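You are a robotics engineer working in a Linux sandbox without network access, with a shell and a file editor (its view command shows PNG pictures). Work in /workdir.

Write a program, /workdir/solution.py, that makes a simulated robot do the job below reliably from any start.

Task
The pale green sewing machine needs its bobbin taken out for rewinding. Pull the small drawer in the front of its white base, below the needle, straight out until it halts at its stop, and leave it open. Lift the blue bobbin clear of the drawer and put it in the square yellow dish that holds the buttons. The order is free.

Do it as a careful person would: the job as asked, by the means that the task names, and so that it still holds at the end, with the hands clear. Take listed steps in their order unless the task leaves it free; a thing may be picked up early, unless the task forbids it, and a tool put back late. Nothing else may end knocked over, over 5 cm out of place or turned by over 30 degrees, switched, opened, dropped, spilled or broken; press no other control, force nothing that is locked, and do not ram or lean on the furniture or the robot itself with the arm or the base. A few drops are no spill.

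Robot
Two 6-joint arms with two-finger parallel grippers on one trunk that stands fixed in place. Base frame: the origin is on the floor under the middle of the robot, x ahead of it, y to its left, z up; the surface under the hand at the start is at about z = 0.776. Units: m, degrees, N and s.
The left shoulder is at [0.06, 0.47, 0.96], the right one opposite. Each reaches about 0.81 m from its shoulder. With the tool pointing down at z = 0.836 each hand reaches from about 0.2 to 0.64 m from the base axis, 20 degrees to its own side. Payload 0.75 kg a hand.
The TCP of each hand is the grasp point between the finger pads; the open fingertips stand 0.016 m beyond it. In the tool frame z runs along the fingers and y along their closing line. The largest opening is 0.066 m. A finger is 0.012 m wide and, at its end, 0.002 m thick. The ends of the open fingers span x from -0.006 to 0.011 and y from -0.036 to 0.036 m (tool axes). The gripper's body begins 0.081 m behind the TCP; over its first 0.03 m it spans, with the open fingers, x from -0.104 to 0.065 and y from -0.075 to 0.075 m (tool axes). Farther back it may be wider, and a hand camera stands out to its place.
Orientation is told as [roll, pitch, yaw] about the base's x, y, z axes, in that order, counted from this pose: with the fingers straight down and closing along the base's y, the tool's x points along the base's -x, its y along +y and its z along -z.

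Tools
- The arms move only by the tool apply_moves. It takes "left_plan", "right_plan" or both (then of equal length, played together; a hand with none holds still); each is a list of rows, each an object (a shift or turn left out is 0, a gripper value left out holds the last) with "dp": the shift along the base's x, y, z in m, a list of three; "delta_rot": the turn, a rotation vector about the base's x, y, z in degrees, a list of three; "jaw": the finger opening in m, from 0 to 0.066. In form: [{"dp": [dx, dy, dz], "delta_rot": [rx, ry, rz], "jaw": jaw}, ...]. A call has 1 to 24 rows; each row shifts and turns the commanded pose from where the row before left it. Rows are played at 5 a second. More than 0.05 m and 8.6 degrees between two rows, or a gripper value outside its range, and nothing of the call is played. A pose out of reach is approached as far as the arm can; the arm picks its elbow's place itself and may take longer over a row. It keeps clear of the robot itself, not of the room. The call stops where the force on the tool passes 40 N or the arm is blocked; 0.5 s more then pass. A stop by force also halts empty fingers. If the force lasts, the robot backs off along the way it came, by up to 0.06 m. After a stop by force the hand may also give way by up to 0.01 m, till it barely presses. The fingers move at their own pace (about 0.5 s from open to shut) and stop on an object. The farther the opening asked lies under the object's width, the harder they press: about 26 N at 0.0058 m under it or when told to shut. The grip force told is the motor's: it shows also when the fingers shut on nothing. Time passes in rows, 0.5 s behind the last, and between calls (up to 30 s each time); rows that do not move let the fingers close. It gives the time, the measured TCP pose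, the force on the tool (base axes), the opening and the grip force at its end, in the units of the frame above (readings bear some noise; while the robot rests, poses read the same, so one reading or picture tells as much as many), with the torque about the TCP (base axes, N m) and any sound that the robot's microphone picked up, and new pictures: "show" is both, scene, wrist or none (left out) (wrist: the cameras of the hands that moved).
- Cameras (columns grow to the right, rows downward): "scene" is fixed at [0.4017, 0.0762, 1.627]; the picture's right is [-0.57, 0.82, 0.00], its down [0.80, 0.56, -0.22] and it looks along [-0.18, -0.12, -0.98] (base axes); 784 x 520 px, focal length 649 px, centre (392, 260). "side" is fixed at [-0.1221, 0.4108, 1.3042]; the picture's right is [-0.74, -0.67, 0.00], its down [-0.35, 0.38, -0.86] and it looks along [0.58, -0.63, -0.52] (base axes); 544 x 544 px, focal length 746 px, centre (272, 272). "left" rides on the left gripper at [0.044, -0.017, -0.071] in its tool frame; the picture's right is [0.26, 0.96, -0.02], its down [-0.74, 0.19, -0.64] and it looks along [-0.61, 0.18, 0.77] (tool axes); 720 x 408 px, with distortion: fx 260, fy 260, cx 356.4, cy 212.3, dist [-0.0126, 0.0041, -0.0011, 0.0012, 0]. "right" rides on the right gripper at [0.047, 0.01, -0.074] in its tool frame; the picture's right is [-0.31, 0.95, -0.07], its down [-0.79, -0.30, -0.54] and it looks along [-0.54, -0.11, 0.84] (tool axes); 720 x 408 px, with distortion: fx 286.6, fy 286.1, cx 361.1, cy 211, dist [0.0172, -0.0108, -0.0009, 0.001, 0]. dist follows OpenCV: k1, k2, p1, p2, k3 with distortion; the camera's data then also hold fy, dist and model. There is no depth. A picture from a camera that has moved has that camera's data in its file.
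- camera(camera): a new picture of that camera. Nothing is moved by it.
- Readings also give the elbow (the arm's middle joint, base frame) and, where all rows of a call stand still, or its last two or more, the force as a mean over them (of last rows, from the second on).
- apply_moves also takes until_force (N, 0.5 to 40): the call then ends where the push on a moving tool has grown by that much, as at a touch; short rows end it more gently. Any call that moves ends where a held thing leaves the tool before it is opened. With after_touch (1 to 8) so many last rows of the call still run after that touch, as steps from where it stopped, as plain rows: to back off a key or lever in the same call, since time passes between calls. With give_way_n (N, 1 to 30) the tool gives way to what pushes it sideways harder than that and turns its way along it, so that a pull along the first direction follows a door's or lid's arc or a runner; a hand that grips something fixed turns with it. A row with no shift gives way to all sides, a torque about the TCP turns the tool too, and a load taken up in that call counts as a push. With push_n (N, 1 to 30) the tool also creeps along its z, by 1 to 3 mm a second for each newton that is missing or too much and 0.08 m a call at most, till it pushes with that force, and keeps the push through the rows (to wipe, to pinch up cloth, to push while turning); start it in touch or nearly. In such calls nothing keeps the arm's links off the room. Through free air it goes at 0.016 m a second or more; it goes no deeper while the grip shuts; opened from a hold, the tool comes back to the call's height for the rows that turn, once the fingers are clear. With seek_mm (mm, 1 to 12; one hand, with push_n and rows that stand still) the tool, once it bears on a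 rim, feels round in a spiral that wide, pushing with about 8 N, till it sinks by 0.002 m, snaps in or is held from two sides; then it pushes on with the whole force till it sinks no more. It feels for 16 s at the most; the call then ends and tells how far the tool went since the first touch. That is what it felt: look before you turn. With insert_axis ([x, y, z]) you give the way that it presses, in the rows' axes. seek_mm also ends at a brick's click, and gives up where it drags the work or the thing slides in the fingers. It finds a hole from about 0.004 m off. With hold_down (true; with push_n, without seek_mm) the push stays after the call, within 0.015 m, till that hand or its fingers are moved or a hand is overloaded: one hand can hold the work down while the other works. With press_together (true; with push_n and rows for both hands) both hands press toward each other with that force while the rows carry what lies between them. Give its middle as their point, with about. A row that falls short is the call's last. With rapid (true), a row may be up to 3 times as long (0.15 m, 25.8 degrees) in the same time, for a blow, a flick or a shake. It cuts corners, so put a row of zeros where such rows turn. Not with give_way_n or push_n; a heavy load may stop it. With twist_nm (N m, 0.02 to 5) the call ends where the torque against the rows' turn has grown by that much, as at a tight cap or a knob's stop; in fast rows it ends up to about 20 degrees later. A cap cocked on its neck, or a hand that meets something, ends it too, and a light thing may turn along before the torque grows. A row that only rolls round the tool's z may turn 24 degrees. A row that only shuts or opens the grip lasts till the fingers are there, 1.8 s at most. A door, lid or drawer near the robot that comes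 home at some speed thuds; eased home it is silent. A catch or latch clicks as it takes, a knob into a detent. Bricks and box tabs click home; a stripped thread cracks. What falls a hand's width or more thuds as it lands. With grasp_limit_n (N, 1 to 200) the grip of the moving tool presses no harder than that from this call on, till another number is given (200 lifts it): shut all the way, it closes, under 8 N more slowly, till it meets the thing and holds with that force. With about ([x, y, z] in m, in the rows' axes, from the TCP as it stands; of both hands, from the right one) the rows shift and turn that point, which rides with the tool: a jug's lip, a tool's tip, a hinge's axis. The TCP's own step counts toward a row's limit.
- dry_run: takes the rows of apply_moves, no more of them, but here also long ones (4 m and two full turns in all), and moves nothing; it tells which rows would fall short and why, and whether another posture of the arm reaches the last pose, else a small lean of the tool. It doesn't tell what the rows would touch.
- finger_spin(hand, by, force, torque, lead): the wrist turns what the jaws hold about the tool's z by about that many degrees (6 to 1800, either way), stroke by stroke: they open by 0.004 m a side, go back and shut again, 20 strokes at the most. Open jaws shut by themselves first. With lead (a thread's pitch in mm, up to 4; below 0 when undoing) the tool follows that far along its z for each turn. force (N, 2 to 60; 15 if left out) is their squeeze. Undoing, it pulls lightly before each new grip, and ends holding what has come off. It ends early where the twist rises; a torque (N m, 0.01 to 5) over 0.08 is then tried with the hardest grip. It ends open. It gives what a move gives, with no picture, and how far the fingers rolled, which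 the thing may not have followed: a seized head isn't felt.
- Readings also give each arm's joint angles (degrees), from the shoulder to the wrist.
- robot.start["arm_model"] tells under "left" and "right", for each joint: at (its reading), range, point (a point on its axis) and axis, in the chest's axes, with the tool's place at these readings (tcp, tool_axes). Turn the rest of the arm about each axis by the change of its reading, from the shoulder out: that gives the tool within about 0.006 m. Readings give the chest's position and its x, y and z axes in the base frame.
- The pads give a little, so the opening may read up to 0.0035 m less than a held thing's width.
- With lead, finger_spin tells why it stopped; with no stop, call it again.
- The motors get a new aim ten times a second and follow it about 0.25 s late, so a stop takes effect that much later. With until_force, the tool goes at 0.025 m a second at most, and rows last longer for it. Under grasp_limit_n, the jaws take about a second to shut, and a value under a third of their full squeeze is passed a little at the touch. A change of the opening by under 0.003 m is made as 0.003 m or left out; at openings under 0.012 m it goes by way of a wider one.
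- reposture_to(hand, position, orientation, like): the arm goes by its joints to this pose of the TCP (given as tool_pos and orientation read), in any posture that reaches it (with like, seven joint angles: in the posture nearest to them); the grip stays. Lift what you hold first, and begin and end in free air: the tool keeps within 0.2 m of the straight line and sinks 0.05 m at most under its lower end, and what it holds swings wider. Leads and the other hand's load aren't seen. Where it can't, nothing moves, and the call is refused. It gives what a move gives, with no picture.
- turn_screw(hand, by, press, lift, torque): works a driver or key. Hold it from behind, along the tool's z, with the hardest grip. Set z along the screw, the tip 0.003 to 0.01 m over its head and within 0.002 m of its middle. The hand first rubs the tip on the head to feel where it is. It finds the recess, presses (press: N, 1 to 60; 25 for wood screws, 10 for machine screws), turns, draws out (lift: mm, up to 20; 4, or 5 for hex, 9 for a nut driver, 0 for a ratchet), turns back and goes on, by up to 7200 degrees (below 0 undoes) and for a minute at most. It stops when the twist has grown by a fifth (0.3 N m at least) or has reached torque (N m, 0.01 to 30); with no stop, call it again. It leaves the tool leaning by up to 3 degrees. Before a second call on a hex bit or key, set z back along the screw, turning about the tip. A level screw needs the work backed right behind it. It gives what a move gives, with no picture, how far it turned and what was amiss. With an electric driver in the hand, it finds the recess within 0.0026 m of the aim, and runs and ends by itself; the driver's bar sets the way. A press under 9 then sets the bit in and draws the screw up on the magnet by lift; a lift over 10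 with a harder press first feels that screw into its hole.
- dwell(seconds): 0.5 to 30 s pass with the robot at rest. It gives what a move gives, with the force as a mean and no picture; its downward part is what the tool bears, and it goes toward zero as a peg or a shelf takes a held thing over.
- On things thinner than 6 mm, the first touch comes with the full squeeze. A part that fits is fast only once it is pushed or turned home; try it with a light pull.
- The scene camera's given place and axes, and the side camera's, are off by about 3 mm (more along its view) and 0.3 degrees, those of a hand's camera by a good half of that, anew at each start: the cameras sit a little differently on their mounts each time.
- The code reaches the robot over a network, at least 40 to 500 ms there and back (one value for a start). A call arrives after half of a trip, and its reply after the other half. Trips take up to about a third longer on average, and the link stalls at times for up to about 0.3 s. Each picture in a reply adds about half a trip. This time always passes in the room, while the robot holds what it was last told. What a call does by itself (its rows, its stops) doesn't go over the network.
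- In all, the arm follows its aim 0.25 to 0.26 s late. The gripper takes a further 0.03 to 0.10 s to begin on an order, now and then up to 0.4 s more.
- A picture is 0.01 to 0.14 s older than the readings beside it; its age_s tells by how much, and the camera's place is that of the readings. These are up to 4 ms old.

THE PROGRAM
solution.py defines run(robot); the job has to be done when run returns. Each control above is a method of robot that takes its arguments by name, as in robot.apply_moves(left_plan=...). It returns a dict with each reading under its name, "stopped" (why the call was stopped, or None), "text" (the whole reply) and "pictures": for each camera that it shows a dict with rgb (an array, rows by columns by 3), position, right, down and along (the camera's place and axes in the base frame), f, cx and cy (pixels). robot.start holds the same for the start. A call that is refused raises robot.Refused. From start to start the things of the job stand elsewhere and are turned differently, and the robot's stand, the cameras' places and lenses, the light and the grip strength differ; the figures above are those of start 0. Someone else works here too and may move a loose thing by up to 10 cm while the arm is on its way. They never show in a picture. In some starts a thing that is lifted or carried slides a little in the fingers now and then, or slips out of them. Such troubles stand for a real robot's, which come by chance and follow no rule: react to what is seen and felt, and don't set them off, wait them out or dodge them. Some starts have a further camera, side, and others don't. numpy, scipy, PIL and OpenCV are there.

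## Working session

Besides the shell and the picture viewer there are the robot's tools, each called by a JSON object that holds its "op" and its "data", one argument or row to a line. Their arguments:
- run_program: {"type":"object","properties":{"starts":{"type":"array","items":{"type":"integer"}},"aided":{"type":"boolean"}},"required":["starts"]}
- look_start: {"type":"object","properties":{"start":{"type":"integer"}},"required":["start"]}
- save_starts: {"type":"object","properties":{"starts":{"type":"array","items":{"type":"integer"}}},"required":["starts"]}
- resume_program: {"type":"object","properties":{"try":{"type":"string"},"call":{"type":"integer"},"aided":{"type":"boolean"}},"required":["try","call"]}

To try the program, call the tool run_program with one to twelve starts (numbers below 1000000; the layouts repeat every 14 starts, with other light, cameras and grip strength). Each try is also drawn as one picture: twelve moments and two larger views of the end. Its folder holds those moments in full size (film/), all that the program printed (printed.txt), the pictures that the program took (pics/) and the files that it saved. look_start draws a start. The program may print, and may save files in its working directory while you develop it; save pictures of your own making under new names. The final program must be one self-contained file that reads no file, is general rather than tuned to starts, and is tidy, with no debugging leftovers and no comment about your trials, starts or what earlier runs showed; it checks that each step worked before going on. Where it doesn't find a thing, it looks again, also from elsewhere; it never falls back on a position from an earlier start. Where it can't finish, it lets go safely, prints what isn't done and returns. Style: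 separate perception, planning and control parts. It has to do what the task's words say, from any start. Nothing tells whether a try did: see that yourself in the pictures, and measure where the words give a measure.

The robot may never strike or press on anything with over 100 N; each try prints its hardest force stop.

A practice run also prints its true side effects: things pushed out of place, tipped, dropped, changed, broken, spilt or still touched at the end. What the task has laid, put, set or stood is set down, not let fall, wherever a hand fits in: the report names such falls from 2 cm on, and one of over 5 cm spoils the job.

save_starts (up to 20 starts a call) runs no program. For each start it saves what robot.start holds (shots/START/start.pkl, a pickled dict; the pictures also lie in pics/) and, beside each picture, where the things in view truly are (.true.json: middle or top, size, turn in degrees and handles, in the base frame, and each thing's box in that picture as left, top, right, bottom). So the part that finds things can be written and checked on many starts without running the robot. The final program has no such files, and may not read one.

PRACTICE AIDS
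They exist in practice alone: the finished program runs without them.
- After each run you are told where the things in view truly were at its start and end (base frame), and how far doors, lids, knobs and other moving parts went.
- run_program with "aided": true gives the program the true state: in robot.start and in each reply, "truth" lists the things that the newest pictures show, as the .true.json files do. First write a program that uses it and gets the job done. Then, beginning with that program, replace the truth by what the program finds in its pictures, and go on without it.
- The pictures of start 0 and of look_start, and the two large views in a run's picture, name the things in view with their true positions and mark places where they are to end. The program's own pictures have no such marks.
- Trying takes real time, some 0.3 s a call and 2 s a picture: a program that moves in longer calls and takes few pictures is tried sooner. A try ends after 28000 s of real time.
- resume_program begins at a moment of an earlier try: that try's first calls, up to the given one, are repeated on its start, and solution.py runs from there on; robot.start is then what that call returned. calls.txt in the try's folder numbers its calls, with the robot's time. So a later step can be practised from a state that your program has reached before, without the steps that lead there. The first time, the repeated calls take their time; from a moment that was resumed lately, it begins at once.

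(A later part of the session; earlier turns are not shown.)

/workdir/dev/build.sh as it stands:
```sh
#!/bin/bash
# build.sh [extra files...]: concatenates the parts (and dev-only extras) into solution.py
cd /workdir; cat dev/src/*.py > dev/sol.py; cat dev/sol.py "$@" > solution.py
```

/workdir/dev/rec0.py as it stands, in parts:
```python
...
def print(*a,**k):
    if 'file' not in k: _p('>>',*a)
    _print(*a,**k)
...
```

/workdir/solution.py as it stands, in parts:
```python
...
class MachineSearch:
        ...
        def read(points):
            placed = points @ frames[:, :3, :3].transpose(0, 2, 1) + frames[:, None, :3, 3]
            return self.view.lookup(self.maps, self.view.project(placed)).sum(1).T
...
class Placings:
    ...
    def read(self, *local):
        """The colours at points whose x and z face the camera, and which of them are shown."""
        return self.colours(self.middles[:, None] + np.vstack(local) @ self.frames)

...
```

```bash
cd /workdir && cat dev/src/00_head.py dev/src/10_view.py
```

```text
"""Opens the sewing machine's bobbin drawer and puts the blue bobbin into the button dish.

Parts: geometry and shapes, perception, planning, control, and the job itself.
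Lengths are in metres and angles in radians. Unless named otherwise, places are in the
machine frame: its origin lies on the table under the middle of the drawer's opening,
x runs into the machine, y to the left and z up.
"""
import itertools
from dataclasses import dataclass

import cv2
import numpy as np
from scipy.spatial.transform import Rotation

MM = 1e-3
DEG = np.pi / 180
UP = np.array([0.0, 0.0, 1.0])
OUTWARD = np.array([-1.0, 0.0, 0.0])
POINTING_DOWN = np.diag([-1.0, 1.0, -1.0])


class Trouble(Exception):
    """A step did not work out; weight tells how much that counts toward giving up."""
    weight = 1


class Stopped(Trouble):
    """The robot broke off a move."""


class NotFound(Trouble):
    """A whole search came to nothing."""
    weight = 6


# --------------------------------------------------------------------------------------
# Geometry and shapes
# --------------------------------------------------------------------------------------

def mm(*values):
    return np.array(values, float) * MM


def unit(v):
    return v / np.maximum(np.linalg.norm(v, axis=-1, keepdims=True), 1e-12)


def turn(vector):
    """Rotation matrix of a rotation vector."""
    return cv2.Rodrigues(np.asarray(vector, float))[0]


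def turn_vector(matrix):
    return Rotation.from_matrix(matrix).as_rotvec()


def pose(position, rotation=None):
    result = np.eye(4)
    result[:3, 3] = position
    if rotation is not None:
        result[:3, :3] = rotation
    return result


def inverse(frame):
    return pose(-frame[:3, :3].T @ frame[:3, 3], frame[:3, :3].T)


def apply(frame, points):
    return np.asarray(points) @ frame[:3, :3].T + frame[:3, 3]


def shifted(frame, offset):
    return pose(frame[:3, 3] + offset, frame[:3, :3])


def nudged(frame, step):
    """The frame shifted by step[:3] and turned about its own origin by step[3:6]."""
    return pose(frame[:3, 3] + step[:3], turn(step[3:6]) @ frame[:3, :3])


def difference(to, start):
    """The step that nudges start into to."""
    return np.r_[to[:3, 3] - start[:3, 3], turn_vector(to[:3, :3] @ start[:3, :3].T)]


def grid(*axes):
    return np.stack(np.meshgrid(*axes, indexing="ij"), -1).reshape(-1, len(axes))


def circle(count):
    angles = np.arange(count) * 2 * np.pi / count
    return np.c_[np.cos(angles), np.sin(angles), np.zeros(count)]


def box_distance(points, box):
    """Signed distance of points from a box given by its low and high corner."""
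    beyond = np.maximum(box[0] - points, points - box[1])
    return np.linalg.norm(np.maximum(beyond, 0), axis=-1) + np.minimum(beyond.max(-1), 0)


def walls(outside, inside):
    """The four walls of an open box."""
    boxes = []
    for axis, end in itertools.product((0, 1), repeat=2):
        boxes.append(outside.copy())
        boxes[-1][1 - end, axis] = inside[end, axis]
    return boxes


def hidden(eye, points, boxes):
    """Whether one of the boxes stands between the eye and each point."""
    ray = eye - points
    ray = np.where(np.abs(ray) < 1e-9, 1e-9, ray)
    blocked = np.zeros(ray.shape[:-1], bool)
    for low, high in boxes:
        a, b = (low - points) / ray, (high - points) / ray
        enter, leave = np.minimum(a, b).max(-1), np.maximum(a, b).min(-1)
        blocked |= (enter < leave) & (leave > 0) & (enter < 1)
    return blocked


TABLE_HEIGHT = 0.776  # roughly, in the robot's base frame; the cameras tell the rest
WORK_AREA = mm((-240, -560), (240, 480))

# The machine, as boxes given by their low and high corners.
BASE = mm((0, -334.5, 0), (190, 85.3, 59.5))
COLUMN = mm((40, -332, 59), (162, -220, 245))
BEAM = mm((58, -332, 165), (142, 40, 258))
HEAD = mm((58, -35, 130), (138, 40, 258))
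FITTINGS = [
    mm((38, -90, 175), (60, -60, 205)),       # tension knob
    mm((76, -12, 59), (122, 14, 132)),        # needle and presser foot
    mm((98, 12, 118), (124, 82, 132)),        # presser lever
    mm((20, -312, 80), (42, -228, 118)),      # start button and power switch
    mm((58, -362, 168), (144, -330, 252)),    # hand wheel
    mm((68, -290, 255), (142, 20, 305)),      # winder, spool ring and thread guide
]
MACHINE = [BASE, COLUMN, BEAM, HEAD]
BASE_ROUNDING = 2.0 * MM
MOUTH = mm((0, -31, 10), (0, 31, 46.9))

# The drawer when it is shut, and the space that it may take up.
DRAWER_TRAVEL = 55 * MM
PLATE = mm((-4.3, -29.2, 10.3), (-1.1, 29.2, 44.5))
PLATE_ROUNDING = 0.8 * MM
HANDLE = mm((-26.4, -22.4, 21.7), (-4.3, 22.4, 26.6))
HANDLE_BEND = 10 * MM
TRAY = mm((-1.1, -27.2, 13), (65.5, 27.2, 22.7))
TRAY_INSIDE = mm((1.5, -24.7, 15.2), (63, 24.7, 22.7))
DRAWER_SPACE = mm((-80, -30, 10), (0, 30, 45))

BOBBIN_RADIUS = 9.6 * MM
BOBBIN_HEIGHT = 11.6 * MM
BUTTON_HEIGHT = 4 * MM
DISH_SIDE = 111 * MM
DISH_HEIGHT = 20 * MM
DISH_FLOOR = 3.5 * MM
DISH_WALL = 5 * MM

TRUNK = mm((-300, -650, 0), (205, 650, 900))  # in the robot's base frame

# The hand, in the tool frame: the middle between the fingers' ends, and between their pads.
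TIP = mm(3.7, 0, 15.6)
PAD = mm(3.4, 0, 10.1)
HAND_BLOCKS = [
    mm((-26, -66, -84), (28, 66, -50)),       # finger carriages
    mm((-36, -75, -111), (36, 75, -78)),      # rail
    mm((-114, -27, -150), (-20, 27, -81)),    # bracket on the far side
    mm((-38, -38, -225), (38, 38, -105)),     # wrist
]
JAW_OPEN = 66 * MM


def drawn(box, extension):
    """A part of the drawer when that is pulled out by extension."""
    return box - [extension, 0, 0]


def finger_points(side, jaw, back, across, outward):
    """Points of one wedge-shaped finger in the tool frame.

    back is the distance from its end; across (0 to 1) runs over its width toward the
    camera, and outward (0 to 1) from its gripping face to its back.
    """
    back, across, outward = np.broadcast_arrays(back, across, outward)
    far, near = -1.14 * MM - 0.353 * back, 8.59 * MM + 0.205 * back
    inner, outer = -0.11 * MM + 0.096 * back, 2.15 * MM + 0.427 * back
    return np.stack([far + across * (near - far),
                     side * (jaw / 2 + inner + outward * (outer - inner)), TIP[2] - back], -1)


def finger_knuckle(side, jaw):
    """Points on the round bulge at a finger's root, in the tool frame."""
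    ring = circle(12)[:, [0, 2, 1]] * 10 * MM + mm(21, 0, -43)
    return np.vstack([ring + [0, side * (jaw / 2 + y), 0] for y in mm(4, 30)])


def finger_hulls(jaw):
    """Corner points of the convex pieces of both fingers, in the tool frame."""
    def piece(side, *backs):
        return finger_points(side, jaw, *grid(mm(*backs), [0, 1], [0, 1]).T)

    return [hull for side in (-1, 1) for hull in
            (piece(side, 0, 62), np.vstack([finger_knuckle(side, jaw), piece(side, 62, 72)]))]


# --------------------------------------------------------------------------------------
# Perception: pictures and edge fitting
# --------------------------------------------------------------------------------------

def log_ratio(rgb, a, b):
    return np.log((rgb[..., a] + 10) / (rgb[..., b] + 10))


def lightness(rgb):
    return np.log(rgb.mean(-1) + 10)


def darkness(rgb):
    return -0.5 * np.log(np.minimum(rgb.max(-1), 130) + 25)


def warmth(rgb):
    return log_ratio(rgb, 0, 2)


def greyness(rgb):
    return -np.maximum(warmth(rgb), 0)


def paleness(rgb):
    return 0.5 * lightness(rgb) + greyness(rgb)


def greenness(rgb):
    return 2.5 * np.maximum(log_ratio(rgb, 1, 0), -0.25) + 0.15 * lightness(rgb)


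def yellowness(rgb):
    red, green, blue = np.moveaxis(rgb, -1, 0)
    return (2 * np.minimum(red, green) - red - blue) / (0.5 * red + 40)


def blueness(rgb):
    return np.log((rgb[..., 2] + 10) / (np.maximum(rgb[..., 0], 0.8 * rgb[..., 1]) + 10))


def ramp(value, low, high):
    return np.clip((value - low) / (high - low), 0, 1)


def surest(findings):
    return max(filter(None, findings), key=lambda finding: finding.certainty, default=None)


def camera_pose(picture):
    """The camera's given pose in the robot's base frame."""
    axes = np.array([picture["right"], picture["down"], picture["along"]], float).T
    return pose(picture["position"], Rotation.from_matrix(axes).as_matrix())


class View:
    """An undistorted picture with the pose of its camera."""

    def __init__(self, picture, frame):
        self.frame = frame
        self.focal = np.array([picture["f"], picture.get("fy") or picture["f"]], float)
        self.centre = np.array([picture["cx"], picture["cy"]], float) - 0.5
        rgb = np.asarray(picture["rgb"], np.float32)
        self.free = np.ones(rgb.shape[:2], np.float32)
        if picture.get("dist") is not None:
            matrix = np.diag([*self.focal, 1.0])
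            matrix[:2, 2] = self.centre
            dist = np.asarray(picture["dist"], float)
            rgb, self.free = (cv2.undistort(image, matrix, dist) for image in (rgb, self.free))
        self.rgb = cv2.GaussianBlur(rgb, (0, 0), 0.7)

    @property
    def eye(self):
        return self.frame[:3, 3]

    def project(self, points, frame=None):
        frame = self.frame if frame is None else frame
        local = (points - frame[:3, 3]) @ frame[:3, :3]
        return self.centre + self.focal * local[..., :2] / np.maximum(local[..., 2:], 1e-4)

    def on_level(self, pixels, height):
        """Where the pixels' rays meet a level plane."""
        flat = (np.asarray(pixels, float) - self.centre) / self.focal
        ray = np.concatenate([flat, np.ones_like(flat[..., :1])], -1) @ self.frame[:3, :3].T
        return self.eye + ray * (height - self.eye[2]) / np.minimum(ray[..., 2:], -1e-3)

    @staticmethod
    def lookup(image, pixels):
        """The image's values at these pixels, zero outside it."""
        flat = np.clip(pixels.reshape(-1, 2), -9, 9000).astype(np.float32)
        padded = np.zeros((len(flat) // 1024 + 1, 1024, 2), np.float32)
        padded.reshape(-1, 2)[:len(flat)] = flat
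        values = cv2.remap(image, padded, None, cv2.INTER_LINEAR)
        values = values.reshape(-1, *image.shape[2:])[:len(flat)]
        return values.reshape(pixels.shape[:-1] + image.shape[2:])

    def shows(self, pixels):
        return self.lookup(self.free, pixels) > 0.99

    def colours(self, points):
        """The colours at these points, and whether the picture shows them."""
        pixels = self.project(points)
        return self.lookup(self.rgb, pixels), self.shows(pixels)

    def mask_out(self, points, frame=None):
        """Leaves the convex shape spanned by the points out of all further work."""
        pixels = np.clip(self.project(points, frame), -3000, 3000)
        hull = cv2.convexHull(pixels.round().astype(np.int32))
        cv2.fillConvexPoly(self.free, hull, 0)
        cv2.polylines(self.free, [hull], True, 0, 5)


@dataclass
class Edge:
    """Points on an outline; channel falls across it in the direction of outward."""
    points: np.ndarray
    along: np.ndarray
    outward: np.ndarray
    channel: object
    part: str = ""

    def __post_init__(self):
        self.points, self.along, self.outward = np.broadcast_arrays(
            self.points, self.along, self.outward)

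    def only(self, kept):
        return Edge(self.points[kept], self.along[kept], self.outward[kept],
                    self.channel, self.part)


class Outline:
    """Edges gathered into arrays, to be matched with a view."""

    def __init__(self, edges):
        self.points, self.along, self.outward = (
            np.vstack([getattr(e, name) for e in edges]) for name in ("points", "along", "outward"))
        counts = [len(e.points) for e in edges]
        self.channels = list(dict.fromkeys(e.channel for e in edges))
        self.channel = np.repeat([self.channels.index(e.channel) for e in edges], counts)
        self.part = np.repeat([e.part for e in edges], counts)

    def normals(self, view, frame=None):
        """Unit vectors in the picture that cross the edges outward."""
        pixels = view.project(self.points, frame)
        along = unit(view.project(self.points + 1e-4 * self.along, frame) - pixels)
        normals = along[:, ::-1] * [-1, 1]
        outward = view.project(self.points + 1e-4 * self.outward, frame) - pixels
        return normals * np.sign((normals * outward).sum(1, keepdims=True))

    def values(self, colours):
        """Each edge point's own channel, for colours indexed by edge point first."""
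        result = np.zeros(colours.shape[:-1], np.float32)
        for index, channel in enumerate(self.channels):
            result[self.channel == index] = channel(colours[self.channel == index])
        return result

    def match(self, view, pixels, normals, reach):
        """Seeks each edge point within reach pixels; gives places, which found, which shown."""
        offsets = np.arange(-reach - 4, reach + 4.01, 0.5)
        line = pixels[:, None] + offsets[:, None] * normals[:, None]
        along = (normals[:, ::-1] * [-1, 1])[:, None]
        profile = np.mean([view.lookup(view.rgb, line + k * along) for k in (-1.5, 0, 1.5)], 0)
        shown = view.shows(line)
        usable = shown[:, 2:-14] & shown[:, 14:-2] & shown[:, 8:-8]
        value = self.values(profile)
        fall = (value[:, 5:-11] - value[:, 11:-5]) * usable
        nearness = 1 - 0.5 * (offsets[8:-8] / reach) ** 2
        peak = np.pad((fall[:, 1:-1] >= fall[:, :-2]) & (fall[:, 1:-1] >= fall[:, 2:]),
                      ((0, 0), (1, 1)))
        best = (np.minimum(fall, 0.3) * nearness * peak).argmax(1)
        rows = np.arange(len(pixels))
        found = (fall[rows, best] > 0.07) & peak[rows, best]
        local = profile[rows[:, None], best[:, None] + np.arange(2, 15)]
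        contrast = local[:, 10] - local[:, 2]
        slope = np.einsum("nkc,nc->nk", local[:, 2:] - local[:, :-2], contrast)
        weight = np.maximum(slope - 0.5 * slope[:, 2:-2].max(1, keepdims=True), 0) + 1e-9
        fine = (weight * np.arange(-5, 6)).sum(1) / weight.sum(1) * 0.5
        places = pixels + (offsets[8:-8][best] + fine)[:, None] * normals
        return places, found, usable[:, usable.shape[1] // 2]

    def fit(self, view, pixels_of, start, spread, reaches, frame=None, tolerance=1.2):
        """Fits the parameters of pixels_of, expected within spread of zero, to the view.

        Gives the parameters, which points then lie on an edge, and which are shown.
        """
        normals = self.normals(view, frame)
        x = np.asarray(start, float) / spread
        for reach in reaches:
            pixels = pixels_of(x * spread)
            places, found, shown = self.match(view, pixels, normals, reach)
            slopes = np.stack([((pixels_of((x + 1e-3 * axis) * spread) - pixels) * normals).sum(1)
                               for axis in np.eye(len(x))], 1) * 1e3
            for _ in range(5):
                miss = ((places - pixels_of(x * spread)) * normals).sum(1)
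                weight = found / (1 + (miss / (0.3 * reach)) ** 2) ** 2 * min(1, 3 / reach)
                x = x + np.linalg.solve(slopes.T @ (slopes * weight[:, None]) + np.eye(len(x)),
                                        slopes.T @ (weight * miss) - x)
        return x * spread, found & shown & (np.abs(miss) < tolerance), shown

    def support(self, view, pixels, normals, gap):
        """How well each of many placings (points by placings by 2) agrees with the view."""
        inner, outer = pixels - gap * normals[:, None], pixels + gap * normals[:, None]
        fall = self.values(view.lookup(view.rgb, inner)) - self.values(view.lookup(view.rgb, outer))
        return np.where(view.shows(inner) & view.shows(outer), ramp(fall, 0.03, 0.25), 0.3)


def calibrate_mount(picture, tool, jaw):
    """A hand camera's pose in the tool frame, corrected by the outline of the open fingers."""
    mount = inverse(tool) @ camera_pose(picture)
    edges = []
    back = np.arange(4, 38, 1.5) * MM
    for side in (-1, 1):
        middle = finger_points(side, jaw, 20 * MM, 0.6, 0.3)
        for points in (finger_points(side, jaw, back, 1, 1), finger_points(side, jaw, back, 0, 0),
                       finger_points(side, jaw, 0, np.linspace(0.2, 0.8, 10), 0)):
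            along = unit(points[-1] - points[0])
            outward = points[0] - middle
            edges.append(Edge(points, along, unit(outward - along * (outward @ along)), darkness))
    outline, view = Outline(edges), View(picture, mount)
    spread = np.r_[mm(1.8, 1.8, 1.8), np.full(3, 0.17 * DEG)] * 2
    step, on_edge, shown = outline.fit(
        view, lambda x: view.project(outline.points, nudged(mount, x)), np.zeros(6), spread,
        (22, 14, 8, 4, 2.5, 2.5))
    return nudged(mount, step) if on_edge.sum() > 0.5 * shown.sum() else mount
```

```bash
cd /workdir && cat dev/src/70_arm.py
```

```text
# --------------------------------------------------------------------------------------
# Control
# --------------------------------------------------------------------------------------

class Arm:
    """Drives one arm by its motor readings, making up for the friction in its joints."""

    # How far each joint's command must lead it to turn it down (row 0) or up (row 1), how
    # much that may differ, and how it grows with the lever on which the arm's weight hangs.
    LEAD = np.radians([[-0.2, -0.7, -0.6, -0.2, -0.25, -0.2], [0.2, 0.3, 0.1, 0.2, 0.15, 0.2]])
    LEAD_SPREAD = np.radians([0.15, 0.7, 0.5, 0.25, 0.3, 0.25])
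    LEAD_PER_LEVER = np.radians([[0, -5.2, 0, 0, 0, 0], [0, -1.8, 0, 0, 0, 0]])

    def __init__(self, robot, name):
        self.robot, self.name = robot, name
        self.kinematics = Kinematics(robot.start, name)
        self.learnt = np.zeros((2, 6))
        self.note(robot.start)
        self.command = self.tool

    def note(self, reply):
        angles = Rotation.from_euler("xyz", reply[self.name + "_orientation"], degrees=True)
        self.tool = pose(reply[self.name + "_tool_pos"], angles.as_matrix() @ POINTING_DOWN)
        self.joints = self.joints_for(self.tool)
        self.jaw = reply[self.name + "_gripper_width"]
        self.force = np.linalg.norm(reply[self.name + "_ft_force"])

    def joints_for(self, tool):
        return self.kinematics.solve(tool[None])[0][0]

    def hulls(self):
        """Corner points of convex shapes that cover the arm and its hand, in the base frame."""
        cube = grid(*[[-1, 1]] * 3)
        shoulder, elbow, wrist = self.kinematics.skeleton(self.joints)
        ahead = unit((wrist - shoulder) * [1, 1, 0])
        plane = np.array([ahead, np.cross(UP, ahead), UP])
        limbs = [([shoulder], mm(75, 75, 60)), ([shoulder, elbow], mm(62, 22, 50)),
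                 ([elbow], mm(75, 48, 55)), ([elbow, wrist], mm(35, 35, 40))]
        blocks = [grid(*block.T) for block in HAND_BLOCKS] + finger_hulls(self.jaw)
        return ([np.vstack([end + cube * size @ plane for end in ends]) for ends, size in limbs]
                + [apply(self.tool, np.vstack(block[:, None] + cube * 6 * MM)) for block in blocks])

    def picture(self, tool, mount):
        """The hand camera's view, posed by this tool pose, with the fingers left out."""
        view = View(take_picture(self.robot, self.name), tool @ mount)
        for hull in finger_hulls(self.jaw):
            view.mask_out(hull, mount)
        return view

    def _call(self, control, **arguments):
        try:
            reply = control(**arguments)
        except self.robot.Refused as refusal:
            raise Trouble(f"a move was refused: {refusal}") from None
        self.note(reply)
        if reply["stopped"]:
            self.command = self.tool
            raise Stopped(reply["stopped"])

    def reposture(self, tool):
        """Goes by the joints to a pose, which is then exactly the robot's commanded one."""
        angles = Rotation.from_matrix(tool[:3, :3] @ POINTING_DOWN).as_euler("xyz", degrees=True)
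        self._call(self.robot.reposture_to, hand=self.name, position=tool[:3, 3].tolist(),
                   orientation=angles.tolist(),
                   like=np.insert(np.degrees(self.joints_for(tool)), 2, 0).tolist())
        self.command = tool

    def send(self, commands, jaw=None, **options):
        """Plays commanded tool poses, one a row."""
        for first in range(0, len(commands), 24):
            batch = commands[first:first + 24]
            steps = [difference(to, start) for start, to in zip([self.command] + batch, batch)]
            grip = {} if jaw is None else {"jaw": float(np.clip(jaw, 0, JAW_OPEN))}
            rows = [{"dp": step[:3].tolist(), "delta_rot": np.degrees(step[3:]).tolist(), **grip}
                    for step in steps]
            self._call(self.robot.apply_moves, **{self.name + "_plan": rows}, **options)
            self.command = batch[-1]

    def leads(self, joints):
        shoulder, elbow, wrist = self.kinematics.skeleton(joints)
        lever = np.linalg.norm(((elbow + wrist) / 2 - shoulder)[:2])
        return np.sort(self.LEAD + self.learnt + lever * self.LEAD_PER_LEVER, 0)

    def follow(self, path, jaw=None, free=True):
        """Goes along joint angles, one set a row. In free air it learns the joints' friction."""
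        start = self.joints
        lead = self.joints_for(self.command) - start
        path, last = np.vstack([start, path]), len(path)
        commands = []
        for row in np.minimum(np.arange(last + 4), last):
            ahead = path[min(row + 2, last)] - path[max(row - 2, 0)]
            down, up = self.leads(path[row])
            share = 0.6 * ramp(np.abs(ahead), 0.01 * DEG, 0.08 * DEG)
            lead = np.clip(lead + share * (np.where(ahead > 0, up, down) - lead), down, up)
            commands.append(self.kinematics.forward(path[row] + lead))
        self.send(commands + commands[-1:], jaw)
        off = self.kinematics.forward(path[-1])[:3, 3] - self.tool[:3, 3]
        if free and np.linalg.norm(off) < 8 * MM:
            lag = self.joints_for(self.command) - self.joints
            slid = (self.joints - start) * np.sign(ahead) > 0.2 * DEG
            stuck = (path[-1] - self.joints) * np.sign(ahead) > 0.08 * DEG
            telling = np.array([ahead < -0.08 * DEG, ahead > 0.08 * DEG]) & (slid | stuck)
            self.learnt = np.clip(self.learnt + 0.3 * telling * (lag - self.leads(self.joints)),
                                  -self.LEAD_SPREAD, self.LEAD_SPREAD)

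    def turn_command(self, change):
        """Gently adds these angles to the joints' commands."""
        start = self.joints_for(self.command)
        self.send([self.kinematics.forward(start + share * change) for share in (0.5, 0.85, 1, 1)])

    def urge(self, offset, rows=2):
        """Shifts the command alone, which presses the harder the less the hand can follow."""
        self.send([shifted(self.command, offset * min(row / (rows - 1), 1))
                   for row in range(1, rows + 1)])

    def slacken(self):
        """Stops pushing: brings each joint's command to the middle of its friction."""
        self.turn_command(self.joints + self.leads(self.joints).mean(0)
                          - self.joints_for(self.command))

    def open_by(self, more):
        self.send([self.command] * 3, self.jaw + more)

    def shut(self, force=200):
        """Shuts the fingers, with at most that force; gives the width of what they hold."""
        self.send([self.command] * 4, 0.0, grasp_limit_n=force)
        return self.jaw


class Hand:
    """One hand, steered in the machine frame with the help of its camera."""

    HIGH_FORCE = 34

    def __init__(self, arm, mount, scene):
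        self.arm, self.mount, self.scene = arm, mount, scene
        self.bearing = Bearing(arm.kinematics, scene.frame)
        self.planner = Planner(arm.kinematics, self.bearing, mount, scene)
        self.last_fix = None
        self.load = None

    @property
    def tool(self):
        return self.bearing.true(self.arm.tool)

    @property
    def place(self):
        return apply(self.tool, PAD)

    @property
    def tip_height(self):
        return apply(self.tool, finger_ends(self.arm.jaw))[:, 2].min()

    def picture(self):
        view = self.arm.picture(self.tool, self.mount)
        if self.load:
            view.mask_out(self.load.middle + grid(*[mm(-11, 11)] * 3), self.mount)
        return view

    def take_bearings(self, view, drawer_moved=False):
        """Learns the hand's true pose and the drawer's extension, if the view shows the drawer."""
        shift, twist = 15 * MM, 4 * DEG
        if self.last_fix is not None:
            step = difference(self.tool, self.last_fix)
            doubt = min(0.2 + 2 * np.linalg.norm(step[:3]) + 0.3 * np.linalg.norm(step[3:]), 0.8)
            shift, twist = doubt * shift, doubt * twist
        if drawer_moved:
            extension = register(view, np.linspace(0, DRAWER_TRAVEL, 7), (shift, twist, 4 * MM))
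        else:
            extension = register(view, [self.scene.extension], (shift, twist, 1 * MM))
        if extension is None:
            return False
        self.scene.extension = max(extension, 0.0)
        self.bearing.fix(view.frame @ inverse(self.mount), self.arm.tool)
        self.last_fix = self.tool
        return True

    def miss(self, goal):
        """How far the finger pads are from where the goal pose has them."""
        return self.place - apply(goal, PAD)

    def go(self, goal, pace=6 * MM, jaw=None, free=True):
        """Moves straight to a pose, by at most about pace a row, easing in at the end."""
        kinematics = self.arm.kinematics
        ends, stretch = kinematics.solve(self.bearing.read(goal[None]))
        if stretch[0] > 0.995 or not kinematics.within_limits(ends[0], DEG):
            raise Trouble("a pose is out of reach")
        rows = 2 + int(max(np.linalg.norm(self.miss(goal)) / pace,
                           np.linalg.norm(ends[0] - self.arm.joints) / (3.5 * DEG)))
        shares = np.sin(np.arange(1, rows + 1) / rows * np.pi / 2)
        tools = self.planner.line(self.tool, goal, shares)
        self.arm.follow(kinematics.solve(self.bearing.read(tools))[0], jaw, free)
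        if free and np.linalg.norm(self.miss(goal)) > 14 * MM:
            raise Trouble("the hand was held up")

    def settle(self, goal, tolerance=1.2 * MM):
        """Goes to a pose in free air and corrects until it is reached."""
        for _ in range(4):
            if np.linalg.norm(self.miss(goal) * [1, 1, 0.5]) < tolerance:
                return
            self.go(goal)

    def descend(self, goal):
        """Comes down to a pose exactly, by stopping short of it and creeping the rest."""
        self.go(raised(goal, 3.5 * MM), 3 * MM, free=False)
        joints = self.arm.joints_for(self.bearing.read(goal))
        for _ in range(5):
            height = self.miss(goal)[2]
            if height < 0.5 * MM:
                return
            self.arm.turn_command((joints - self.arm.joints) * min(0.85, 3 * MM / height))

    def travel(self, goal, jaw=None):
        """Moves between places in free air, around whatever is in the way; low, if loaded."""
        if goal is None:
            raise Trouble("no clear pose is in reach")
        if self.load:
            jaw, extra = None, self.load.middle + grid(*[mm(-7, 7)] * 3)
        else:
            extra = finger_cloud(jaw or self.arm.jaw)
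        cloud = np.vstack([finger_cloud(self.arm.jaw), extra])
        corners = self.planner.route(self.tool, goal, cloud, climb_cost=8 if self.load else 0)
        if corners is None:
            raise Trouble("no clear way was found")
        for corner in corners:
            self.go(corner, (10 if self.load else 15) * MM, jaw)

    def rise(self, height):
        """Lifts the hand straight up until its fingertips are that high above the table."""
        if self.tip_height < height - 2 * MM:
            self.go(raised(self.tool, height - self.tip_height), free=False)

    def feel_along(self, step, expected, most):
        """Urges the hand on, step by step, until it halts; True if it did.

        Well short of the expected pose it takes a firmer halt, unless the force is high already.
        """
        halts = 0
        for _ in range(most):
            before = self.tool
            self.arm.urge(step)
            halts = halts + 1 if self.miss(before) @ step < 0.35 * step @ step else 0
            near = self.miss(expected) @ step > -2.5 * step @ step
            if halts >= (1 if self.arm.force > self.HIGH_FORCE else 2 if near else 5):
                return True
        return False

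    def touch_down(self, expected):
        """Lowers the hand until it, or its load, rests on something near the expected pose."""
        self.go(raised(expected, 7 * MM), 4 * MM, free=False)
        if not self.feel_along(-UP * 2.5 * MM, expected, 16):
            raise Trouble("nothing was felt under the hand")
        self.arm.slacken()


def take_picture(robot, camera):
    return robot.camera(camera=camera)["pictures"][camera]
```

```bash
cd /workdir && dev/build.sh dev/rec0.py && python -c "import ast;ast.parse(open('solution.py').read());print('ok')"
```

```text
ok
```

{"op": "run_program", "data": {
  "starts": [315,317,319,320,321],
  "aided": true
}}

```text
start 315: the program ran to its end; ended at 417 s after 177 calls; force stops 0; side effects: none; picture: runs/028_start315/film.png
truly, at the start (base frame, m): sewing machine bobbin drawer middle [0.496, 0.08, 0.8], slid to 0.0 (shut 0.0, open 0.055); button saucer top [0.41, -0.177, 0.784], turned 6.0 degrees; sewing button middle [0.384, -0.155, 0.786], turned 6.0 degrees; sewing button middle [0.388, -0.202, 0.786], turned 6.0 degrees; button saucer middle [0.41, -0.177, 0.791], turned 6.0 degrees; sewing button middle [0.431, -0.153, 0.786], turned 6.0 degrees; sewing machine start button middle [0.531, -0.163, 0.88], slid to -0.0 (shut 0.0, open 0.003); sewing button middle [0.436, -0.199, 0.786], turned 6.0 degrees; sewing machine power switch middle [0.528, -0.218, 0.877], turned to -0.0 degrees (shut 0.0, open 36.0); sewing machine presser foot middle [0.585, 0.129, 0.897], slid to 0.0 (shut 0.0, open 0.012); sewing machine needle bar middle [0.567, 0.085, 0.897], slid to -0.0 (shut 0.0, open 0.012); sewing machine middle [0.581, -0.039, 0.922], turned -86.0 degrees; denim patch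 middle [0.446, 0.315, 0.782], its own corners [[0.529, 0.257, 0.783], [0.503, 0.392, 0.782], [0.368, 0.371, 0.782], [0.393, 0.236, 0.783]], 100% lying open; sewing machine bobbin winder middle [0.602, -0.173, 1.058], slid to 0.0 (shut 0.0, open 0.02); sewing machine hand wheel middle [0.601, -0.257, 0.99], turned to 0.0 degrees (shut 0.0, open 360.0); thread spool middle [0.448, -0.359, 0.804], turned 94.0 degrees
truly, at the end (base frame, m): sewing machine bobbin drawer middle [0.441, 0.076, 0.8], slid to 0.0549 (shut 0.0, open 0.055); fitted bobbin middle [0.418, -0.177, 0.79], turned -45.0 degrees; button saucer top [0.411, -0.177, 0.784], turned 6.0 degrees; thread spool middle [0.448, -0.359, 0.804], turned 94.0 degrees; denim patch middle [0.446, 0.315, 0.782], its own corners [[0.529, 0.257, 0.783], [0.503, 0.392, 0.782], [0.368, 0.371, 0.782], [0.393, 0.236, 0.783]], 100% lying open; empty bobbin middle [0.472, -0.418, 0.786], turned 94.0 degrees; handkerchief middle [0.463, 0.526, 0.781], its own corners [[0.562, 0.423, 0.782], [0.568, 0.62, 0.781], [0.369, 0.626, 0.783], [0.364, 0.429, 0.783]], 100% lying open; sewing machine hand wheel middle [0.601, -0.257, 0.99], turned to 0.0 degrees (shut 0.0, open 360.0); sewing machine power switch middle [0.528, -0.218, 0.877], turned to -0.0 degrees (shut 0.0, open 36.0); sewing button middle [0.389, -0.201, 0.786], turned 6.0 degrees; sewing button middle [0.436, -0.199, 0.786], turned 6.0 degrees; button saucer middle [0.411, -0.177, 0.791], turned 6.0 degrees; sewing button middle [0.385, -0.155, 0.786], turned 6.0 degrees; sewing machine start button middle [0.531, -0.163, 0.88], slid to -0.0 (shut 0.0, open 0.003); sewing machine presser foot middle [0.585, 0.129, 0.897], slid to 0.0 (shut 0.0, open 0.012);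 sewing machine bobbin winder middle [0.602, -0.173, 1.058], slid to 0.0 (shut 0.0, open 0.02)
truly, parts that move: sewing machine bobbin drawer slides from 0 (shut) to 55 (open) mm: 0 at the start, 0 to 55 on the way, 54.9 at the end; sewing machine start button slides from 0 (shut) to 3 (open) mm: -0 at the start, -0 to -0 on the way, -0 at the end; sewing machine power switch turns from 0 (shut) to 36 (open) degrees: -0 at the start, -0 to -0 on the way, -0 at the end; sewing machine presser foot slides from 0 (shut) to 12 (open) mm: 0 at the start, 0 to 0 on the way, 0 at the end; sewing machine needle bar slides from 0 (shut) to 12 (open) mm: -0 at the start, -0 to -0 on the way, -0 at the end; sewing machine bobbin winder slides from 0 (shut) to 20 (open) mm: 0 at the start, 0 to 0 on the way, 0 at the end; sewing machine hand wheel turns from 0 (shut) to 360 (open) degrees: 0 at the start, 0 to 0 on the way, 0 at the end
Setback: the fingers missed the bobbin
Done: the drawer is open to its stop and the bobbin lies in the dish.

start 317: the program ran to its end; ended at 482 s after 172 calls; force stops 0; side effects: none; picture: runs/028_start317/film.png
truly, at the start (base frame, m): sewing machine bobbin drawer middle [0.484, 0.081, 0.792], slid to 0.0 (shut 0.0, open 0.055); button saucer top [0.38, -0.114, 0.776], turned -105.0 degrees; sewing button middle [0.363, -0.081, 0.778], turned -105.0 degrees; sewing button middle [0.347, -0.131, 0.778], turned -105.0 degrees; button saucer middle [0.38, -0.114, 0.782], turned -105.0 degrees; sewing button middle [0.413, -0.096, 0.778], turned -105.0 degrees; sewing button middle [0.397, -0.145, 0.778], turned -105.0 degrees; sewing machine start button middle [0.524, -0.161, 0.873], slid to -0.0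 (shut 0.0, open 0.003); sewing machine power switch middle [0.521, -0.217, 0.869], turned to -0.0 degrees (shut 0.0, open 36.0); sewing machine middle [0.571, -0.036, 0.915], turned -85.0 degrees; sewing machine bobbin winder middle [0.595, -0.17, 1.05], slid to 0.0 (shut 0.0, open 0.02); sewing machine presser foot middle [0.572, 0.131, 0.889], slid to 0.0 (shut 0.0, open 0.012); denim patch middle [0.43, 0.314, 0.774], its own corners [[0.513, 0.258, 0.775], [0.485, 0.393, 0.774], [0.35, 0.369, 0.774], [0.378, 0.235, 0.775]], 100% lying open; sewing machine hand wheel middle [0.596, -0.254, 0.983], turned to 0.0 degrees (shut 0.0, open 360.0); thread spool middle [0.444, -0.359, 0.787], turned 95.0 degrees; handkerchief middle [0.442, 0.527, 0.773], its own corners [[0.544, 0.425, 0.775], [0.545, 0.622, 0.773], [0.347, 0.625, 0.775], [0.345, 0.428, 0.775]], 100% lying open
truly, at the end (base frame, m): sewing machine bobbin drawer middle [0.429, 0.076, 0.792], slid to 0.055 (shut 0.0, open 0.055); fitted bobbin middle [0.382, -0.113, 0.782], turned -146.0 degrees; button saucer top [0.38, -0.114, 0.776], turned -105.0 degrees; denim patch middle [0.43, 0.314, 0.774], its own corners [[0.513, 0.258, 0.775], [0.485, 0.393, 0.774], [0.35, 0.369, 0.774], [0.378, 0.235, 0.775]], 100% lying open; thread spool middle [0.444, -0.359, 0.787], turned 95.0 degrees; empty bobbin middle [0.47, -0.417, 0.778], turned 95.0 degrees; handkerchief middle [0.442, 0.527, 0.773], its own corners [[0.544, 0.425, 0.775], [0.545, 0.622, 0.773], [0.347, 0.625, 0.775], [0.345, 0.428, 0.775]], 100% lying open; sewing machine hand wheel middle [0.596, -0.254, 0.983], turned to 0.0 degrees (shut 0.0, open 360.0); sewing machine power switch middle [0.521, -0.217, 0.869], turned to -0.0 degrees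 (shut 0.0, open 36.0); sewing machine presser foot middle [0.572, 0.131, 0.889], slid to 0.0 (shut 0.0, open 0.012); sewing machine start button middle [0.524, -0.161, 0.873], slid to -0.0 (shut 0.0, open 0.003); sewing machine needle bar middle [0.555, 0.087, 0.89], slid to -0.0 (shut 0.0, open 0.012); sewing machine bobbin winder middle [0.595, -0.17, 1.05], slid to 0.0 (shut 0.0, open 0.02); sewing button middle [0.397, -0.145, 0.778], turned -105.0 degrees; sewing button middle [0.347, -0.132, 0.778], turned -105.0 degrees; water distiller start button middle [0.508, -0.78, 0.876], slid to -0.0 (shut 0.0, open 0.003)
truly, parts that move: sewing machine bobbin drawer slides from 0 (shut) to 55 (open) mm: 0 at the start, 0 to 55 on the way, 55 at the end; sewing machine start button slides from 0 (shut) to 3 (open) mm: -0 at the start, -0 to -0 on the way, -0 at the end; sewing machine power switch turns from 0 (shut) to 36 (open) degrees: -0 at the start, -0 to -0 on the way, -0 at the end; sewing machine bobbin winder slides from 0 (shut) to 20 (open) mm: 0 at the start, 0 to 0 on the way, 0 at the end; sewing machine presser foot slides from 0 (shut) to 12 (open) mm: 0 at the start, 0 to 0 on the way, 0 at the end; sewing machine hand wheel turns from 0 (shut) to 360 (open) degrees: 0 at the start, 0 to 0 on the way, 0 at the end; sewing machine needle bar slides from 0 (shut) to 12 (open) mm: -0 at the start, -0 to -0 on the way, -0 at the end; water distiller start button slides from 0 (shut) to 3 (open) mm: -0 at the start, -0 to -0 on the way, -0 at the end
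Setback: the fingers missed the bobbin
Setback: the drawer has slid back from its stop
Setback: the drawer is short of its stop
Done: the drawer is open to its stop and the bobbin lies in the dish.

start 319: the program ran to its end; ended at 172 s after 70 calls; force stops 0; side effects: none; picture: runs/028_start319/film.png
truly, at the start (base frame, m): sewing machine bobbin drawer middle [0.462, 0.1, 0.803], slid to 0.0 (shut 0.0, open 0.055); fitted bobbin middle [0.463, 0.105, 0.804], turned -84.0 degrees; button saucer top [0.345, -0.064, 0.786], turned 111.0 degrees; sewing machine start button middle [0.486, -0.145, 0.883], slid to -0.0 (shut 0.0, open 0.003); sewing button middle [0.329, -0.098, 0.789], turned 111.0 degrees; button saucer middle [0.345, -0.064, 0.793], turned 111.0 degrees; sewing button middle [0.377, -0.08, 0.789], turned 111.0 degrees; sewing machine power switch middle [0.48, -0.2, 0.88], turned to -0.0 degrees (shut 0.0, open 36.0); sewing button middle [0.313, -0.049, 0.789], turned 111.0 degrees; sewing button middle [0.361, -0.031, 0.789], turned 111.0 degrees; sewing machine middle [0.541, -0.023, 0.925], turned -89.0 degrees; sewing machine bobbin winder middle [0.557, -0.158, 1.061], slid to 0.0 (shut 0.0, open 0.02); sewing machine hand wheel middle [0.552, -0.242, 0.993], turned to 0.0 degrees (shut 0.0, open 360.0); sewing machine needle bar middle [0.533, 0.101, 0.9], slid to -0.0 (shut 0.0, open 0.012); sewing machine presser foot middle [0.553, 0.144, 0.9], slid to 0.0 (shut 0.0, open 0.012); thread spool middle [0.394, -0.337, 0.797], turned 91.0 degrees
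truly, at the end (base frame, m): sewing machine bobbin drawer middle [0.407, 0.098, 0.803], slid to 0.055 (shut 0.0, open 0.055); fitted bobbin middle [0.347, -0.066, 0.793], turned -127.0 degrees; button saucer top [0.345, -0.065, 0.786], turned 111.0 degrees; thread spool middle [0.394, -0.337, 0.797], turned 91.0 degrees; empty bobbin middle [0.415, -0.397, 0.789], turned 91.0 degrees; denim patch middle [0.423, 0.336, 0.785], its own corners [[0.503, 0.274, 0.786], [0.483, 0.411, 0.785], [0.347, 0.396, 0.785], [0.366, 0.26, 0.786]], 100% lying open; sewing machine hand wheel middle [0.552, -0.242, 0.993], turned to 0.0 degrees (shut 0.0, open 360.0); sewing machine power switch middle [0.48, -0.2, 0.88], turned to -0.0 degrees (shut 0.0, open 36.0); handkerchief middle [0.449, 0.547, 0.784], its own corners [[0.544, 0.439, 0.786], [0.558, 0.636, 0.784], [0.36, 0.651, 0.786], [0.346, 0.454, 0.786]], 100% lying open; sewing machine presser foot middle [0.553, 0.144, 0.9], slid to 0.0 (shut 0.0, open 0.012); sewing machine bobbin winder middle [0.557, -0.158, 1.061], slid to 0.0 (shut 0.0, open 0.02); sewing machine start button middle [0.486, -0.145, 0.883], slid to -0.0 (shut 0.0, open 0.003); water distiller start button middle [0.43, -0.761, 0.886], slid to -0.0 (shut 0.0, open 0.003); sewing button middle [0.329, -0.098, 0.789], turned 111.0 degrees; sewing button middle [0.377, -0.081, 0.789], turned 111.0 degrees
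truly, parts that move: sewing machine bobbin drawer slides from 0 (shut) to 55 (open) mm: 0 at the start, 0 to 55 on the way, 55 at the end; sewing machine start button slides from 0 (shut) to 3 (open) mm: -0 at the start, -0 to -0 on the way, -0 at the end; sewing machine power switch turns from 0 (shut) to 36 (open) degrees: -0 at the start, -0 to -0 on the way, -0 at the end; sewing machine bobbin winder slides from 0 (shut) to 20 (open) mm: 0 at the start, 0 to 0 on the way, 0 at the end; sewing machine hand wheel turns from 0 (shut) to 360 (open) degrees: 0 at the start, 0 to 0 on the way, 0 at the end; sewing machine needle bar slides from 0 (shut) to 12 (open) mm: -0 at the start, -0 to -0 on the way, -0 at the end; sewing machine presser foot slides from 0 (shut) to 12 (open) mm: 0 at the start, 0 to 0 on the way, 0 at the end; water distiller start button slides from 0 (shut) to 3 (open) mm: -0 at the start, -0 to -0 on the way, -0 at the end
Done: the drawer is open to its stop and the bobbin lies in the dish.

start 320: the program ran to its end; ended at 189 s after 70 calls; force stops 0; side effects: none; picture: runs/028_start320/film.png
truly, at the start (base frame, m): sewing machine bobbin drawer middle [0.512, -0.062, 0.798], slid to 0.0 (shut 0.0, open 0.055); button saucer top [0.409, -0.21, 0.781], turned 159.0 degrees; sewing machine bobbin winder middle [0.614, -0.317, 1.055], slid to 0.0 (shut 0.0, open 0.02); denim patch middle [0.467, 0.173, 0.779], its own corners [[0.549, 0.113, 0.781], [0.525, 0.249, 0.78], [0.39, 0.23, 0.78], [0.412, 0.095, 0.78]], 100% lying open; sewing machine start button middle [0.544, -0.306, 0.878], slid to -0.0 (shut 0.0, open 0.003); sewing button middle [0.376, -0.224, 0.783], turned 159.0 degrees; sewing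 machine power switch middle [0.539, -0.361, 0.874], turned to -0.0 degrees (shut 0.0, open 36.0); sewing button middle [0.423, -0.244, 0.783], turned 159.0 degrees; button saucer middle [0.409, -0.21, 0.787], turned 159.0 degrees; sewing machine presser foot middle [0.602, -0.016, 0.895], slid to 0.0 (shut 0.0, open 0.012); sewing button middle [0.395, -0.176, 0.783], turned 159.0 degrees; sewing machine needle bar middle [0.584, -0.059, 0.895], slid to -0.0 (shut 0.0, open 0.012); sewing button middle [0.442, -0.197, 0.783], turned 159.0 degrees; sewing machine middle [0.595, -0.183, 0.92], turned -87.0 degrees; sewing machine hand wheel middle [0.612, -0.402, 0.988], turned to 0.0 degrees (shut 0.0, open 360.0); thread spool middle [0.457, -0.501, 0.791], turned 67.0 degrees
truly, at the end (base frame, m): sewing machine bobbin drawer middle [0.458, -0.065, 0.798], slid to 0.055 (shut 0.0, open 0.055); fitted bobbin middle [0.409, -0.212, 0.787], turned 13.0 degrees; button saucer top [0.41, -0.213, 0.781], turned 160.0 degrees; denim patch middle [0.467, 0.173, 0.779], its own corners [[0.549, 0.113, 0.781], [0.525, 0.249, 0.78], [0.39, 0.23, 0.78], [0.412, 0.095, 0.78]], 100% lying open; thread spool middle [0.457, -0.501, 0.791], turned 67.0 degrees; empty bobbin middle [0.48, -0.56, 0.784], turned 93.0 degrees; handkerchief middle [0.487, 0.384, 0.778], its own corners [[0.585, 0.279, 0.78], [0.594, 0.476, 0.779], [0.396, 0.486, 0.78], [0.387, 0.289, 0.78]], 100% lying open; sewing machine hand wheel middle [0.612, -0.402, 0.988], turned to 0.0 degrees (shut 0.0, open 360.0); sewing machine power switch middle [0.539, -0.361, 0.874], turned to -0.0 degrees (shut 0.0, open 36.0); sewing machine presser foot middle [0.602, -0.016, 0.895], slid to 0.0 (shut 0.0, open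 0.012); sewing machine start button middle [0.544, -0.306, 0.878], slid to -0.0 (shut 0.0, open 0.003); sewing machine bobbin winder middle [0.614, -0.317, 1.055], slid to 0.0 (shut 0.0, open 0.02); sewing machine needle bar middle [0.584, -0.059, 0.895], slid to -0.0 (shut 0.0, open 0.012)
truly, parts that move: sewing machine bobbin drawer slides from 0 (shut) to 55 (open) mm: 0 at the start, 0 to 55 on the way, 55 at the end; sewing machine bobbin winder slides from 0 (shut) to 20 (open) mm: 0 at the start, 0 to 0 on the way, 0 at the end; sewing machine start button slides from 0 (shut) to 3 (open) mm: -0 at the start, -0 to -0 on the way, -0 at the end; sewing machine power switch turns from 0 (shut) to 36 (open) degrees: -0 at the start, -0 to -0 on the way, -0 at the end; sewing machine presser foot slides from 0 (shut) to 12 (open) mm: 0 at the start, 0 to 0 on the way, 0 at the end; sewing machine needle bar slides from 0 (shut) to 12 (open) mm: -0 at the start, -0 to -0 on the way, -0 at the end; sewing machine hand wheel turns from 0 (shut) to 360 (open) degrees: 0 at the start, 0 to 0 on the way, 0 at the end; water distiller start button slides from 0 (shut) to 3 (open) mm: -0 at the start, -0 to -0 on the way, -0 at the end
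Done: the drawer is open to its stop and the bobbin lies in the dish.

start 321: the program ran to its end; ended at 289 s after 126 calls; force stops 0; side effects: none; picture: runs/028_start321/film.png
truly, at the start (base frame, m): sewing machine bobbin drawer middle [0.499, -0.026, 0.799], slid to 0.0 (shut 0.0, open 0.055); button saucer top [0.404, -0.208, 0.782], turned -50.0 degrees; sewing machine power switch middle [0.543, -0.323, 0.876], turned to -0.0 degrees (shut 0.0, open 36.0); sewing machine bobbin winder middle [0.616, -0.275, 1.057], slid to 0.0 (shut 0.0, open 0.02); sewing machine start button middle [0.545, -0.268, 0.879], slid to -0.0 (shut 0.0, open 0.003); sewing machine hand wheel middle [0.618, -0.359, 0.989], turned to 0.0 degrees (shut 0.0, open 360.0); sewing button middle [0.4, -0.245, 0.785], turned -50.0 degrees; sewing machine middle [0.589, -0.142, 0.921], turned -84.0 degrees; sewing button middle [0.44, -0.212, 0.785], turned -50.0 degrees; button saucer middle [0.404, -0.208, 0.789], turned -50.0 degrees; sewing button middle [0.368, -0.203, 0.785], turned -50.0 degrees; sewing machine presser foot middle [0.586, 0.025, 0.896], slid to 0.0 (shut 0.0, open 0.012); sewing machine needle bar middle [0.57, -0.019, 0.896], slid to -0.0 (shut 0.0, open 0.012); thread spool middle [0.469, -0.468, 0.802], turned 96.0 degrees; sewing button middle [0.409, -0.171, 0.785], turned -50.0 degrees; denim patch middle [0.44, 0.206, 0.781], its own corners [[0.525, 0.151, 0.782], [0.494, 0.285, 0.781], [0.359, 0.258, 0.781], [0.39, 0.125, 0.782]], 100% lying open
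truly, at the end (base frame, m): sewing machine bobbin drawer middle [0.444, -0.033, 0.799], slid to 0.055 (shut 0.0, open 0.055); fitted bobbin middle [0.412, -0.206, 0.789], turned 86.0 degrees; button saucer top [0.406, -0.207, 0.782], turned -50.0 degrees; denim patch middle [0.44, 0.206, 0.781], its own corners [[0.525, 0.151, 0.782], [0.494, 0.285, 0.781], [0.359, 0.258, 0.781], [0.39, 0.125, 0.782]], 100% lying open; thread spool middle [0.469, -0.468, 0.802], turned 96.0 degrees; empty bobbin middle [0.496, -0.525, 0.785], turned 96.0 degrees; handkerchief middle [0.448, 0.418, 0.78], its own corners [[0.552, 0.318, 0.781], [0.549, 0.516, 0.78], [0.351, 0.514, 0.782], [0.353, 0.317, 0.782]], 100% lying open; sewing machine power switch middle [0.543, -0.323, 0.876], turned to -0.0 degrees (shut 0.0, open 36.0); sewing machine hand wheel middle [0.618, -0.359, 0.989], turned to 0.0 degrees (shut 0.0, open 360.0); sewing machine presser foot middle [0.586, 0.025, 0.896], slid to 0.0 (shut 0.0, open 0.012); sewing machine start button middle [0.545, -0.268, 0.879], slid to -0.0 (shut 0.0, open 0.003); sewing machine needle bar middle [0.57, -0.019, 0.896], slid to -0.0 (shut 0.0, open 0.012); sewing button middle [0.401, -0.244, 0.785], turned -50.0 degrees; sewing machine bobbin winder middle [0.616, -0.275, 1.057], slid to 0.0 (shut 0.0, open 0.02); sewing button middle [0.37, -0.202, 0.785], turned -50.0 degrees
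truly, parts that move: sewing machine bobbin drawer slides from 0 (shut) to 55 (open) mm: 0 at the start, 0 to 55 on the way, 55 at the end; sewing machine power switch turns from 0 (shut) to 36 (open) degrees: -0 at the start, -0 to -0 on the way, -0 at the end; sewing machine bobbin winder slides from 0 (shut) to 20 (open) mm: 0 at the start, 0 to 0 on the way, 0 at the end; sewing machine start button slides from 0 (shut) to 3 (open) mm: -0 at the start, -0 to -0 on the way, -0 at the end; sewing machine hand wheel turns from 0 (shut) to 360 (open) degrees: 0 at the start, 0 to 0 on the way, 0 at the end; sewing machine presser foot slides from 0 (shut) to 12 (open) mm: 0 at the start, 0 to 0 on the way, 0 at the end; sewing machine needle bar slides from 0 (shut) to 12 (open) mm: -0 at the start, -0 to -0 on the way, -0 at the end; odd socks drawer slides from 0 (shut) to 302 (open) mm: 0 at the start, 0 to 0 on the way, 0 at the end
Setback: the drawer has slid back from its stop
Done: the drawer is open to its stop and the bobbin lies in the dish.
```

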